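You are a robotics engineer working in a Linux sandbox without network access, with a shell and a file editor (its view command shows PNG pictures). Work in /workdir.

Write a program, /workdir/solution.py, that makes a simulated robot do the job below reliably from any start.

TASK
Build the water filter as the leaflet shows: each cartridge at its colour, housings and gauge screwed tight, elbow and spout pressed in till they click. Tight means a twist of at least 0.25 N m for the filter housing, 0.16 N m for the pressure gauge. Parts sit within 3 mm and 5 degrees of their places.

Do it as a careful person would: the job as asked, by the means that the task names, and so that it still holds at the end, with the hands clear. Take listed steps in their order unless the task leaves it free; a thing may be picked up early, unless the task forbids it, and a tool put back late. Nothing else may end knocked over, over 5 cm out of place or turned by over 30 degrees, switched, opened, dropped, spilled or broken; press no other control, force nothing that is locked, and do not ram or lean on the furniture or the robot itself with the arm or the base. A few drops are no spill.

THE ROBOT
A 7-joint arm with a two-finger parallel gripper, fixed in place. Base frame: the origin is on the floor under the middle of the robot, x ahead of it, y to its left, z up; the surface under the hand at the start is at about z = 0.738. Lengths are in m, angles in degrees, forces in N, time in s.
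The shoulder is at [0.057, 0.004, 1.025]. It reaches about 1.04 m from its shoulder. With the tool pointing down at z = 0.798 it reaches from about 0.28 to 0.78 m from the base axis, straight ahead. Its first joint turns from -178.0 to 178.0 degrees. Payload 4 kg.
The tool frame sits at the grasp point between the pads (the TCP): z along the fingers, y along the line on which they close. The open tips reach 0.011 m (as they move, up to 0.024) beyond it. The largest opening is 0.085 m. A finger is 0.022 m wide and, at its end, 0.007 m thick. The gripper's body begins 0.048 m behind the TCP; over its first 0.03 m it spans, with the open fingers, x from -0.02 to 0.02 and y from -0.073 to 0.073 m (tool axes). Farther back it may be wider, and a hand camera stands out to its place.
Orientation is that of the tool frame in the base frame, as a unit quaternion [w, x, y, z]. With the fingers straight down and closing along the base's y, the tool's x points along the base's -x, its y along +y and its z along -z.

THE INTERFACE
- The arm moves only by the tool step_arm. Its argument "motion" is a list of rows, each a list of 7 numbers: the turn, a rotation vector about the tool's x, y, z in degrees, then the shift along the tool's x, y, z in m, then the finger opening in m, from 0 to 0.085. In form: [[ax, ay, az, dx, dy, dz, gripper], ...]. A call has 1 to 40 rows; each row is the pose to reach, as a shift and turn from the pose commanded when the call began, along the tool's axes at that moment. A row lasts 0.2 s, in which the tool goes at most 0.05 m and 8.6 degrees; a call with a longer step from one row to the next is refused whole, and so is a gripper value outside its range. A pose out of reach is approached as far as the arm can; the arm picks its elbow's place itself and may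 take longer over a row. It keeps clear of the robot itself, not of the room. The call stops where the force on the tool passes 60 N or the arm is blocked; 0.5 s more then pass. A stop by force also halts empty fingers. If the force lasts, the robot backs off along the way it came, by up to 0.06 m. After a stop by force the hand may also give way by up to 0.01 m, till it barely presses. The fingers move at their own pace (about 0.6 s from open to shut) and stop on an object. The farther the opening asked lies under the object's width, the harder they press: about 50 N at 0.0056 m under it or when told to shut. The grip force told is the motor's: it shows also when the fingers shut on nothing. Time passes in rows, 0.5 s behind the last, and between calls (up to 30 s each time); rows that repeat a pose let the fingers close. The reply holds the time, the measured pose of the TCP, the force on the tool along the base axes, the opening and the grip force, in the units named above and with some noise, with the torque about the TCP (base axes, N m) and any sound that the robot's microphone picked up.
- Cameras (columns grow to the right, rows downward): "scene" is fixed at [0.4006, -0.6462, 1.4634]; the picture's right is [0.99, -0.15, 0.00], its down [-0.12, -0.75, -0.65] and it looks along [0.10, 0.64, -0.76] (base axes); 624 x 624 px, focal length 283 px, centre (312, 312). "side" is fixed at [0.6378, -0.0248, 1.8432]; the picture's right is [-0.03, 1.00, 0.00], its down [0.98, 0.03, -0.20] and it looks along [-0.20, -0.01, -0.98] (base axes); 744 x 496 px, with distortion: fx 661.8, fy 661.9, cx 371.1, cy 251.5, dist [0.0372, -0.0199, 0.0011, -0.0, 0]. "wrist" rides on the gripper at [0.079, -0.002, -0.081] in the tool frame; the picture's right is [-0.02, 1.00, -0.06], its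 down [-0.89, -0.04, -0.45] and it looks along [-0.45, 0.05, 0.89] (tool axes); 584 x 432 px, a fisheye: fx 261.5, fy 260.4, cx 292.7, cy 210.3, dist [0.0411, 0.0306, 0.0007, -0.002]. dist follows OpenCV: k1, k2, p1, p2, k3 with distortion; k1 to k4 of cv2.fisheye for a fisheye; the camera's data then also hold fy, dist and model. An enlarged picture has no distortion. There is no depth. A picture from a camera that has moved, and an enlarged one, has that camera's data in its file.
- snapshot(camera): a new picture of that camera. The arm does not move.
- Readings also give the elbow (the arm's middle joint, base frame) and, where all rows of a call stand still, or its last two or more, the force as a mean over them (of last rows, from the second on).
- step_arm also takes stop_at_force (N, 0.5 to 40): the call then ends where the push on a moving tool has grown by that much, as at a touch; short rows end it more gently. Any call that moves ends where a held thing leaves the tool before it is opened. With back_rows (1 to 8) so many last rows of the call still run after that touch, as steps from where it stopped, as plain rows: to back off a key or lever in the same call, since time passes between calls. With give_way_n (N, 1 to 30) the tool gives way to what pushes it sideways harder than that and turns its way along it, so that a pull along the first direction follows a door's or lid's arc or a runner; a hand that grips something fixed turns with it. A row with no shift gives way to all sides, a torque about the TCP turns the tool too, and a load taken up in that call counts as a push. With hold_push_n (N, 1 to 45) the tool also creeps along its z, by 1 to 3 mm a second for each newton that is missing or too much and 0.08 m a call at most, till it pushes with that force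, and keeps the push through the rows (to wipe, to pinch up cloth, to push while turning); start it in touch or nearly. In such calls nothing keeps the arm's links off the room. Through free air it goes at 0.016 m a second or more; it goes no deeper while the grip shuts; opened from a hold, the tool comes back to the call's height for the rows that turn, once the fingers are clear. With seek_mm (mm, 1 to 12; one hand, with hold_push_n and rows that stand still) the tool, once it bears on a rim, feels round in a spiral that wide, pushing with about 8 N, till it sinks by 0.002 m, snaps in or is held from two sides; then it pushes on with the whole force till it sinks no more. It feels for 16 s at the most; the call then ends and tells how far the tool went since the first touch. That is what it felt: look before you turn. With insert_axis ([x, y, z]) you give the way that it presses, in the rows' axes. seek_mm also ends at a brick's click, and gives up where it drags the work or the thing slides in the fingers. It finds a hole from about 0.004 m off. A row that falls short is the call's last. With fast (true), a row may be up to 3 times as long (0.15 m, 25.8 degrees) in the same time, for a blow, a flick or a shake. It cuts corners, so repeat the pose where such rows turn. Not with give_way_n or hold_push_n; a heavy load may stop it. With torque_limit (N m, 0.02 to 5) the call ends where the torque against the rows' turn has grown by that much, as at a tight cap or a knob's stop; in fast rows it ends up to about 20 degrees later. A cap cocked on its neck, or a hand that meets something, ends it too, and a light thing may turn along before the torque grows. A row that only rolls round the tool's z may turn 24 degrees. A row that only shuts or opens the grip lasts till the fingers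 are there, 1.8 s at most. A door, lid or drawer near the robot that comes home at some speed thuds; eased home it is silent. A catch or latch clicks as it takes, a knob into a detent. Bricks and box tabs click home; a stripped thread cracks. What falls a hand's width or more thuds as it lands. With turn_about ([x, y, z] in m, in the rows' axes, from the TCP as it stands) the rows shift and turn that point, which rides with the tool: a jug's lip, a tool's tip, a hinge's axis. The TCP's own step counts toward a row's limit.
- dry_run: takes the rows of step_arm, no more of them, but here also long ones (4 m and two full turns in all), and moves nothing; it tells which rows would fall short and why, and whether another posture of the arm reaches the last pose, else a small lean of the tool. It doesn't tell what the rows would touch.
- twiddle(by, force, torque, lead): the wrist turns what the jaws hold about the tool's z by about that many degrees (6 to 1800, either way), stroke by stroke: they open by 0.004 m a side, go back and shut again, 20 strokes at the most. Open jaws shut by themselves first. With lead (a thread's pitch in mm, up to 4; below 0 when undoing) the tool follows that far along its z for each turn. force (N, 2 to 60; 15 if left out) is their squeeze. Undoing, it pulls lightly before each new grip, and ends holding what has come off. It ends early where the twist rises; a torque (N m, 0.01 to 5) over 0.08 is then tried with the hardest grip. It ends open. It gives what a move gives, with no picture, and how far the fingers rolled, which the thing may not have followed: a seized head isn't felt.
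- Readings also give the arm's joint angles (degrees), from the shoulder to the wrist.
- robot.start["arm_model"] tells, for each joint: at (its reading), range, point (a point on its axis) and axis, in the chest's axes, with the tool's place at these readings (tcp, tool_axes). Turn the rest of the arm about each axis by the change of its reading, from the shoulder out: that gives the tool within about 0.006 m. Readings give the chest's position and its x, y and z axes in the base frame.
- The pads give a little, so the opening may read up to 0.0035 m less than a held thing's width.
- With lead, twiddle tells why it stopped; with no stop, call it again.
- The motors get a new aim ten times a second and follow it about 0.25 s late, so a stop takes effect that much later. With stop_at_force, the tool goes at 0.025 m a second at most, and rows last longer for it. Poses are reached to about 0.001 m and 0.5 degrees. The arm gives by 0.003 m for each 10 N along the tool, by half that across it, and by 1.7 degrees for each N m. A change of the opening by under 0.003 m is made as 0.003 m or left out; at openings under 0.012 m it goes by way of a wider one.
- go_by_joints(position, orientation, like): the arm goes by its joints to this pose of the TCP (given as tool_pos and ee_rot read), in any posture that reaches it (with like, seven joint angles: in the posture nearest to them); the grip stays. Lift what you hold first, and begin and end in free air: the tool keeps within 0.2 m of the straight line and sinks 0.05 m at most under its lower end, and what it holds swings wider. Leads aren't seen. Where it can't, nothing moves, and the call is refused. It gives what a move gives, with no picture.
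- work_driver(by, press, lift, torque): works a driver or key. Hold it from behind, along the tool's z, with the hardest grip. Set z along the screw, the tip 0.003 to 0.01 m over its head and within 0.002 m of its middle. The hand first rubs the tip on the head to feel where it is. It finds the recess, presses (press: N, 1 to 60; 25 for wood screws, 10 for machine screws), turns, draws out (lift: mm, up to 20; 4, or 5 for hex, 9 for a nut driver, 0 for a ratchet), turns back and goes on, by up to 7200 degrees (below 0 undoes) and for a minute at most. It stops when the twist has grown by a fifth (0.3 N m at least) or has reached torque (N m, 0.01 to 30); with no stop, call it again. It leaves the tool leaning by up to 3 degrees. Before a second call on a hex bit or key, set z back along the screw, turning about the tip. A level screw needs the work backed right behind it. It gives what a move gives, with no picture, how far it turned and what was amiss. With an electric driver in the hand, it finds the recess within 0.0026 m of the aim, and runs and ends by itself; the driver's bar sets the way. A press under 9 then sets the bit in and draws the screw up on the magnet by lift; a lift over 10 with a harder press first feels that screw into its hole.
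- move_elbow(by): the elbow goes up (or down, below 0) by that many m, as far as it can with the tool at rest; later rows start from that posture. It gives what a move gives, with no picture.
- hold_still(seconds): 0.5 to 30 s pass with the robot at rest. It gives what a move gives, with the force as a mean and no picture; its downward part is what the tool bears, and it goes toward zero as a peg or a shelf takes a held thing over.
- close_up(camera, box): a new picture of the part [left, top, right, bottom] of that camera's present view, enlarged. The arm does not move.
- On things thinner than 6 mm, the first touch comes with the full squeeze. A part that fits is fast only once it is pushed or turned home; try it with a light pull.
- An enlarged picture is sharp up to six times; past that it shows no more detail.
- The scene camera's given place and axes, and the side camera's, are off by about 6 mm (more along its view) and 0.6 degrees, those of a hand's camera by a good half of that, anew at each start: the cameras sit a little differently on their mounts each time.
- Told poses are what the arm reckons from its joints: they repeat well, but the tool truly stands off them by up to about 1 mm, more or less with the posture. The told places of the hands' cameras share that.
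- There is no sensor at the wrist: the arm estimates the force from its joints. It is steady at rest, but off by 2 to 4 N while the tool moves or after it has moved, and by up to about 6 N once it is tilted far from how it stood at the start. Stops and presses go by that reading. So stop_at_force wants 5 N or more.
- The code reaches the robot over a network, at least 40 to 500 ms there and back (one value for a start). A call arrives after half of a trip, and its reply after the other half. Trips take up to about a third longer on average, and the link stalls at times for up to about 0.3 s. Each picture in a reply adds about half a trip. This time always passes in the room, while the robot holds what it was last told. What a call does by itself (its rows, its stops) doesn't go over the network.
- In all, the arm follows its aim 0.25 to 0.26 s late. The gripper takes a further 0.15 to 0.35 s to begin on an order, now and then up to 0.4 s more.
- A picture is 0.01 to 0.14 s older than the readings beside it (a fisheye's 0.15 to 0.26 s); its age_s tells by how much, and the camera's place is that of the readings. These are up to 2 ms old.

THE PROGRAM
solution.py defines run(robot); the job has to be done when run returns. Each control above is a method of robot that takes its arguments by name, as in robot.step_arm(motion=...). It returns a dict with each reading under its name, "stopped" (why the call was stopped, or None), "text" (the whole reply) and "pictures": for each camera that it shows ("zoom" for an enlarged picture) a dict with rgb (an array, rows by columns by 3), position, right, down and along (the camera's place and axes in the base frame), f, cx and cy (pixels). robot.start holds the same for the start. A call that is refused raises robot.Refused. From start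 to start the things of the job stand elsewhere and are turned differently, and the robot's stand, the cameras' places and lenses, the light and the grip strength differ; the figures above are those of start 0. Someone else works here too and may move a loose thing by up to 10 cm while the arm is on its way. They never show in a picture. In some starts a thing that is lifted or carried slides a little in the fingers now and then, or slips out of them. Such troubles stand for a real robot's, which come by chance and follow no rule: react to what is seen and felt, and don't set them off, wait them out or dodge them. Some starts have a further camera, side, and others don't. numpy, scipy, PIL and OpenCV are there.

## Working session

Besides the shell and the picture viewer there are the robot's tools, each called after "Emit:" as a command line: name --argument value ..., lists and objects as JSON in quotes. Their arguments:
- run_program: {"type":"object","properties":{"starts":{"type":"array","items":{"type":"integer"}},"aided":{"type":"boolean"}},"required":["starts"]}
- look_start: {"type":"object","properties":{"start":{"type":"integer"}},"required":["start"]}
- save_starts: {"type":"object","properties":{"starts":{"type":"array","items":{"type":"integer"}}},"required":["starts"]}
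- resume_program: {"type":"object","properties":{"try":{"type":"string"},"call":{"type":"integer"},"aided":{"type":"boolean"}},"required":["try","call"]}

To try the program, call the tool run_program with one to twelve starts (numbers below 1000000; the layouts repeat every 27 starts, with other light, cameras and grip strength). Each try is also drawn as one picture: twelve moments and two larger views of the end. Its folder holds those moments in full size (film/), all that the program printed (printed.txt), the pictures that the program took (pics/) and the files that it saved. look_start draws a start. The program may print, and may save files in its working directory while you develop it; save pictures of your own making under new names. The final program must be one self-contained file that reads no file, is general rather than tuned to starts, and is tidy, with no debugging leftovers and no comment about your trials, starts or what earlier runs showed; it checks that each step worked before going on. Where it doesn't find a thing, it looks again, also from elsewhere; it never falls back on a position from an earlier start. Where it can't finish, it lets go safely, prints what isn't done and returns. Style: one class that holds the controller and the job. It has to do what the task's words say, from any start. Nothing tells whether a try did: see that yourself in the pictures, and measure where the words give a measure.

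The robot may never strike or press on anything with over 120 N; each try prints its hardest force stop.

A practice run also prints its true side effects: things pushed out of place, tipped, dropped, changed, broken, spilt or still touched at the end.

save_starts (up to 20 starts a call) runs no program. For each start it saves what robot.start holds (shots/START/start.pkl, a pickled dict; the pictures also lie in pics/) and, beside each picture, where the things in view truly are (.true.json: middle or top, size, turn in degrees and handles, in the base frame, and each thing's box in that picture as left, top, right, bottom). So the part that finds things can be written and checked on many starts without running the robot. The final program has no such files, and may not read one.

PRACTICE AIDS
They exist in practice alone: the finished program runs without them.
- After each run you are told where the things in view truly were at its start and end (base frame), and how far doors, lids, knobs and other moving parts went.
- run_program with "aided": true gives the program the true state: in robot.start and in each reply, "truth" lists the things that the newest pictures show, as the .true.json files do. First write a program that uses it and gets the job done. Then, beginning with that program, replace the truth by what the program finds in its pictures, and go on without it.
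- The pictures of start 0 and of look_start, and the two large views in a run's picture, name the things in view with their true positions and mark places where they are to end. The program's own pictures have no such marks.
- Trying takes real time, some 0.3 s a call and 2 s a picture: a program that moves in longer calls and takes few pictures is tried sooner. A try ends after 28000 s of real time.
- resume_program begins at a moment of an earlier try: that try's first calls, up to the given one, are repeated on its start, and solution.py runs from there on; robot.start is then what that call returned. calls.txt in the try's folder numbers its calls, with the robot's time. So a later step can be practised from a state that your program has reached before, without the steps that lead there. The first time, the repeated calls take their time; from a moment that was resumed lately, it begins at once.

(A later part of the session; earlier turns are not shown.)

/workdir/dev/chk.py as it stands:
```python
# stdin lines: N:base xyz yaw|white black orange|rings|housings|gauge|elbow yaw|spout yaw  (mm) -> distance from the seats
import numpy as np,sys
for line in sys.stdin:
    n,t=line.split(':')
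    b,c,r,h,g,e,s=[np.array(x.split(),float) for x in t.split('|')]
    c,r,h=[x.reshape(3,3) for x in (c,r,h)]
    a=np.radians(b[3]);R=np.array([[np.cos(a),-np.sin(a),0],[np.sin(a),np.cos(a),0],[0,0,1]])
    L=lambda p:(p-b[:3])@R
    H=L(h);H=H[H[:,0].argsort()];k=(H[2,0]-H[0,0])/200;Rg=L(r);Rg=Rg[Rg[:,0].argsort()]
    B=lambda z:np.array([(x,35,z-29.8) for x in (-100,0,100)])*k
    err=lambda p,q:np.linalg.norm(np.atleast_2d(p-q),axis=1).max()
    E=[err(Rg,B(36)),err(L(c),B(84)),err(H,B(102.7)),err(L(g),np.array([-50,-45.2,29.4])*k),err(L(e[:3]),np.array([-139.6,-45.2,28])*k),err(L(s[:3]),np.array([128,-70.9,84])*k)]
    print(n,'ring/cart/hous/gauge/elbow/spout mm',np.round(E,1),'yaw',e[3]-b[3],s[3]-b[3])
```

Emit:
run_program --starts '[1103,1104,1105,1106]'

```text
start 1103: the program ran to its end; ended at 1807 s after 780 calls; force stops 0; side effects: none; picture: runs/058_start1103/film.png
truly, at the start (base frame, m): filter base middle [0.528, 0.054, 0.766], turned -89.0 degrees; sealing ring middle [0.541, 0.269, 0.752], turned -49.0 degrees; white cartridge middle [0.471, 0.35, 0.787], turned 85.0 degrees; sealing ring middle [0.628, 0.277, 0.752], turned 92.0 degrees; black cartridge middle [0.782, 0.246, 0.787], turned 70.0 degrees; sealing ring middle [0.715, 0.286, 0.752], turned -88.0 degrees; orange cartridge middle [0.618, 0.391, 0.787], turned 174.0 degrees; filter housing middle [0.436, -0.211, 0.764], turned -170.0 degrees; filter housing middle [0.589, -0.205, 0.803], turned -62.0 degrees; filter housing middle [0.699, -0.136, 0.764], turned -153.0 degrees; pressure gauge middle [0.631, -0.313, 0.77], turned 85.0 degrees; inlet elbow middle [0.555, -0.382, 0.742], turned 92.0 degrees; swan-neck spout middle [0.722, -0.343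, 0.826], turned 1.0 degrees; seal rest middle [0.627, 0.279, 0.742], turned -84.0 degrees
truly, at the end (base frame, m): filter base middle [0.526, 0.054, 0.766], turned -89.0 degrees; sealing ring middle [0.561, 0.158, 0.772], turned -43.0 degrees; white cartridge middle [0.561, 0.159, 0.823], turned 52.0 degrees; sealing ring middle [0.563, 0.054, 0.772], turned 63.0 degrees; black cartridge middle [0.563, 0.055, 0.823], turned -91.0 degrees; sealing ring middle [0.564, -0.05, 0.772], turned -179.0 degrees; orange cartridge middle [0.564, -0.05, 0.823], turned 147.0 degrees; filter housing middle [0.564, -0.051, 0.843], turned 106.0 degrees; filter housing middle [0.563, 0.054, 0.843], turned 175.0 degrees; filter housing middle [0.561, 0.159, 0.843], turned -20.0 degrees; pressure gauge middle [0.478, 0.106, 0.797], turned 18.0 degrees; inlet elbow middle [0.477, 0.2, 0.796], turned -88.0 degrees; swan-neck spout middle [0.454, -0.082, 0.855], turned -89.0 degrees
The housing is tight at 0.67 N m.
The housing is tight at 0.92 N m.
The housing is tight at 0.50 N m.
The gauge is tight at 0.75 N m.
The elbow clicked.
The spout clicked.
The filter is built.

start 1104: the program ran to its end; ended at 1474 s after 856 calls; force stops 0; side effects: none; picture: runs/058_start1104/film.png
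truly, at the start (base frame, m): filter base middle [0.603, 0.203, 0.771], turned -89.0 degrees; sealing ring middle [0.38, 0.417, 0.76], turned 102.0 degrees; white cartridge middle [0.744, 0.447, 0.791], turned 105.0 degrees; sealing ring middle [0.476, 0.428, 0.76], turned -81.0 degrees; black cartridge middle [0.648, 0.481, 0.791], turned -164.0 degrees; sealing ring middle [0.568, 0.44, 0.76], turned -78.0 degrees; orange cartridge middle [0.384, 0.596, 0.791], turned -72.0 degrees; filter housing middle [0.435, 0.103, 0.769], turned 19.0 degrees; filter housing middle [0.56, -0.031, 0.769], turned 126.0 degrees; filter housing middle [0.743, -0.08, 0.769], turned -67.0 degrees; pressure gauge middle [0.631, -0.255, 0.761], turned 101.0 degrees; inlet elbow middle [0.397, -0.144, 0.749], turned 136.0 degrees; swan-neck spout middle [0.668, -0.164, 0.828], turned 10.0 degrees; fitting block middle [0.58, -0.149, 0.754], turned -80.0 degrees
truly, at the end (base frame, m): filter base middle [0.601, 0.203, 0.771], turned -90.0 degrees; sealing ring middle [0.636, 0.202, 0.777], turned 68.0 degrees; white cartridge middle [0.636, 0.302, 0.825], turned 55.0 degrees; sealing ring middle [0.636, 0.302, 0.777], turned -91.0 degrees; black cartridge middle [0.636, 0.203, 0.825], turned 118.0 degrees; sealing ring middle [0.635, 0.105, 0.777], turned -133.0 degrees; orange cartridge middle [0.636, 0.104, 0.825], turned -124.0 degrees; filter housing middle [0.636, 0.203, 0.844], turned 69.0 degrees; filter housing middle [0.636, 0.303, 0.844], turned 81.0 degrees; filter housing middle [0.636, 0.104, 0.844], turned 145.0 degrees; pressure gauge middle [0.556, 0.253, 0.801], turned 52.0 degrees; inlet elbow middle [0.556, 0.342, 0.8], turned -89.0 degrees; swan-neck spout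 middle [0.531, 0.076, 0.855], turned -91.0 degrees
The housing is tight at 0.65 N m.
The housing is tight at 0.61 N m.
The housing is tight at 0.74 N m.
The gauge is tight at 0.35 N m.
The elbow clicked.
The spout clicked.
The filter is built.

start 1105: the program ran to its end; ended at 1379 s after 766 calls; force stops 0; side effects: none; picture: runs/058_start1105/film.png
truly, at the start (base frame, m): filter base middle [0.513, 0.01, 0.761], turned -94.0 degrees; sealing ring middle [0.505, 0.236, 0.75], turned 80.0 degrees; white cartridge middle [0.731, 0.328, 0.781], turned 11.0 degrees; sealing ring middle [0.587, 0.222, 0.75], turned -123.0 degrees; black cartridge middle [0.654, 0.278, 0.781], turned -113.0 degrees; sealing ring middle [0.68, 0.2, 0.75], turned 63.0 degrees; orange cartridge middle [0.495, 0.34, 0.781], turned 100.0 degrees; filter housing middle [0.43, -0.23, 0.759], turned 163.0 degrees; filter housing middle [0.569, -0.255, 0.796], turned -100.0 degrees; filter housing middle [0.708, -0.245, 0.759], turned -134.0 degrees; pressure gauge middle [0.509, -0.422, 0.751], turned -174.0 degrees; inlet elbow middle [0.434, -0.394, 0.739], turned -123.0 degrees; swan-neck spout middle [0.594, -0.384, 0.817], turned -9.0 degrees; seal rest middle [0.588, 0.219, 0.74], turned -102.0 degrees
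truly, at the end (base frame, m): filter base middle [0.512, 0.009, 0.761], turned -94.0 degrees; sealing ring middle [0.547, 0.007, 0.767], turned 52.0 degrees; white cartridge middle [0.553, 0.105, 0.814], turned -145.0 degrees; sealing ring middle [0.54, -0.091, 0.767], turned 161.0 degrees; black cartridge middle [0.546, 0.007, 0.814], turned -142.0 degrees; sealing ring middle [0.553, 0.104, 0.767], turned 65.0 degrees; orange cartridge middle [0.539, -0.091, 0.814], turned 52.0 degrees; filter housing middle [0.54, -0.091, 0.833], turned -52.0 degrees; filter housing middle [0.546, 0.007, 0.833], turned 3.0 degrees; filter housing middle [0.553, 0.105, 0.833], turned -156.0 degrees; pressure gauge middle [0.472, 0.061, 0.79], turned 65.0 degrees; inlet elbow middle [0.478, 0.149, 0.789], turned -94.0 degrees; swan-neck spout middle [0.434, -0.111, 0.844], turned -94.0 degrees
The housing is tight at 0.65 N m.
The housing is tight at 0.93 N m.
The housing is tight at 0.95 N m.
The gauge is tight at 0.92 N m.
The elbow clicked.
The spout clicked.
The filter is built.

start 1106: the program ran to its end; ended at 1733 s after 764 calls; force stops 0; side effects: none; picture: runs/058_start1106/film.png
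truly, at the start (base frame, m): filter base middle [0.584, 0.17, 0.776], turned 108.0 degrees; sealing ring middle [0.476, 0.398, 0.763], turned -60.0 degrees; white cartridge middle [0.588, 0.551, 0.798], turned 106.0 degrees; sealing ring middle [0.569, 0.418, 0.763], turned -102.0 degrees; black cartridge middle [0.323, 0.497, 0.798], turned 157.0 degrees; sealing ring middle [0.663, 0.44, 0.763], turned 120.0 degrees; orange cartridge middle [0.398, 0.45, 0.798], turned -121.0 degrees; filter housing middle [0.351, -0.148, 0.774], turned -115.0 degrees; filter housing middle [0.493, -0.042, 0.774], turned -63.0 degrees; filter housing middle [0.628, -0.066, 0.774], turned 166.0 degrees; pressure gauge middle [0.553, -0.223, 0.765], turned -30.0 degrees; inlet elbow middle [0.431, -0.244, 0.752], turned -134.0 degrees; swan-neck spout middle [0.618, -0.185, 0.837], turned 3.0 degrees; fitting block middle [0.525, -0.158, 0.758], turned -87.0 degrees
truly, at the end (base frame, m): filter base middle [0.583, 0.169, 0.776], turned 108.0 degrees; sealing ring middle [0.547, 0.157, 0.783], turned -78.0 degrees; white cartridge middle [0.579, 0.055, 0.834], turned 57.0 degrees; sealing ring middle [0.58, 0.055, 0.783], turned -142.0 degrees; black cartridge middle [0.548, 0.158, 0.834], turned 107.0 degrees; sealing ring middle [0.515, 0.26, 0.783], turned 141.0 degrees; orange cartridge middle [0.515, 0.259, 0.834], turned -136.0 degrees; filter housing middle [0.547, 0.158, 0.855], turned 161.0 degrees; filter housing middle [0.515, 0.26, 0.855], turned 55.0 degrees; filter housing middle [0.58, 0.056, 0.855], turned 177.0 degrees; pressure gauge middle [0.645, 0.133, 0.808], turned 172.0 degrees; inlet elbow middle [0.674, 0.041, 0.807], turned 108.0 degrees; swan-neck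 spout middle [0.614, 0.323, 0.867], turned 108.0 degrees; fitting block middle [0.525, -0.158, 0.758], turned -87.0 degrees
truly, parts that move: cream mailer left inner wall turns from 90 (shut) to 0 (open) degrees: 0 at the start, 0 to 0 on the way, 0 at the end; cream mailer left front ear turns from 90 (shut) to 0 (open) degrees: -0 at the start, -0 to -0 on the way, -0 at the end
The housing is tight at 1.19 N m.
The housing is tight at 0.61 N m.
The housing is tight at 0.59 N m.
The gauge is tight at 0.59 N m.
The elbow clicked.
The spout clicked.
The filter is built.
```

```bash
cd /workdir && python dev/chk.py <<'EOF'
1103:526 54 766 -89|561 159 823 563 55 823 564 -50 823|561 158 772 563 54 772 564 -50 772|564 -51 843 563 54 843 561 159 843|478 106 797|477 200 796 -88|454 -82 855 -89
1104:601 203 771 -90|636 302 825 636 203 825 636 104 825|636 202 777 636 302 777 635 105 777|636 203 844 636 303 844 636 104 844|556 253 801|556 342 800 -89|531 76 855 -91
1105:512 9 761 -94|553 105 814 546 7 814 539 -91 814|547 7 767 540 -91 767 553 104 767|540 -91 833 546 7 833 553 105 833|472 61 790|478 149 789 -94|434 -111 844 -94
1106:583 169 776 108|579 55 834 548 158 834 515 259 834|547 157 783 580 55 783 515 260 783|547 158 855 515 260 855 580 56 855|645 133 808|674 41 807 108|614 323 867 108
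EOF
cmp solution.py dev/keep/candidateH.py && cmp solution.py runs/058_start1106/solution.py && echo same; grep -n "^import\|^from\|^class" solution.py; python -c "
import cv2;a=cv2.imread('runs/058_start1106/film.png');cv2.imwrite('dev/sheet.png',a[600:])"
```

```text
1103 ring/cart/hous/gauge/elbow/spout mm [1.7 0.7 1.  0.5 1.2 0.9] yaw 1.0 0.0
1104 ring/cart/hous/gauge/elbow/spout mm [1.7 0.5 0.7 0.8 1.1 0.8] yaw 1.0 -1.0
1105 ring/cart/hous/gauge/elbow/spout mm [0.8 0.6 0.8 0.9 0.9 0.8] yaw 0.0 0.0
1106 ring/cart/hous/gauge/elbow/spout mm [1.1 1.6 1.4 0.8 1.8 1.6] yaw 0.0 0.0
same
6:from functools import lru_cache, partial
7:from itertools import islice, permutations, product
8:from types import SimpleNamespace as Record
10:import cv2
11:import numpy as np
12:from scipy.sparse.csgraph import dijkstra
13:from scipy.spatial.transform import Rotation
796:class FilterBuilder:
```

View /workdir/dev/sheet.png

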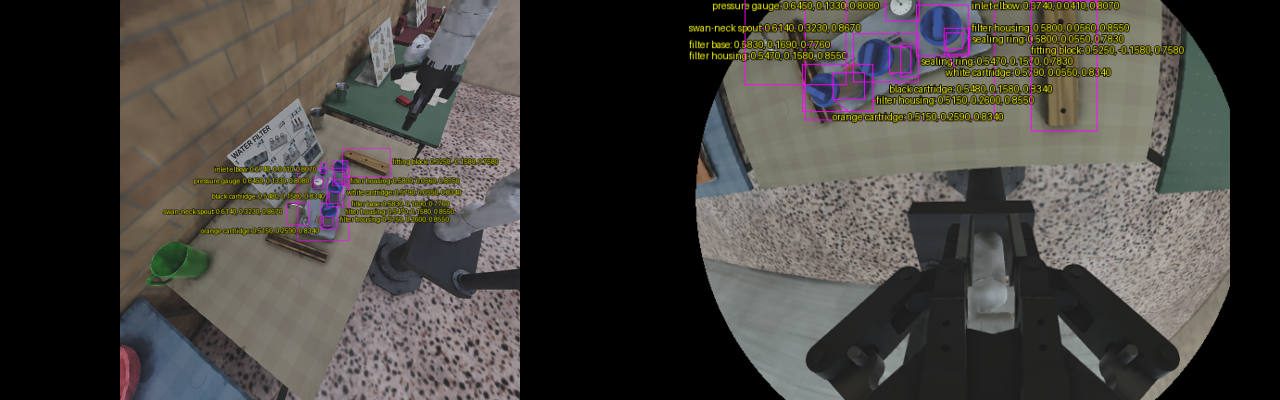

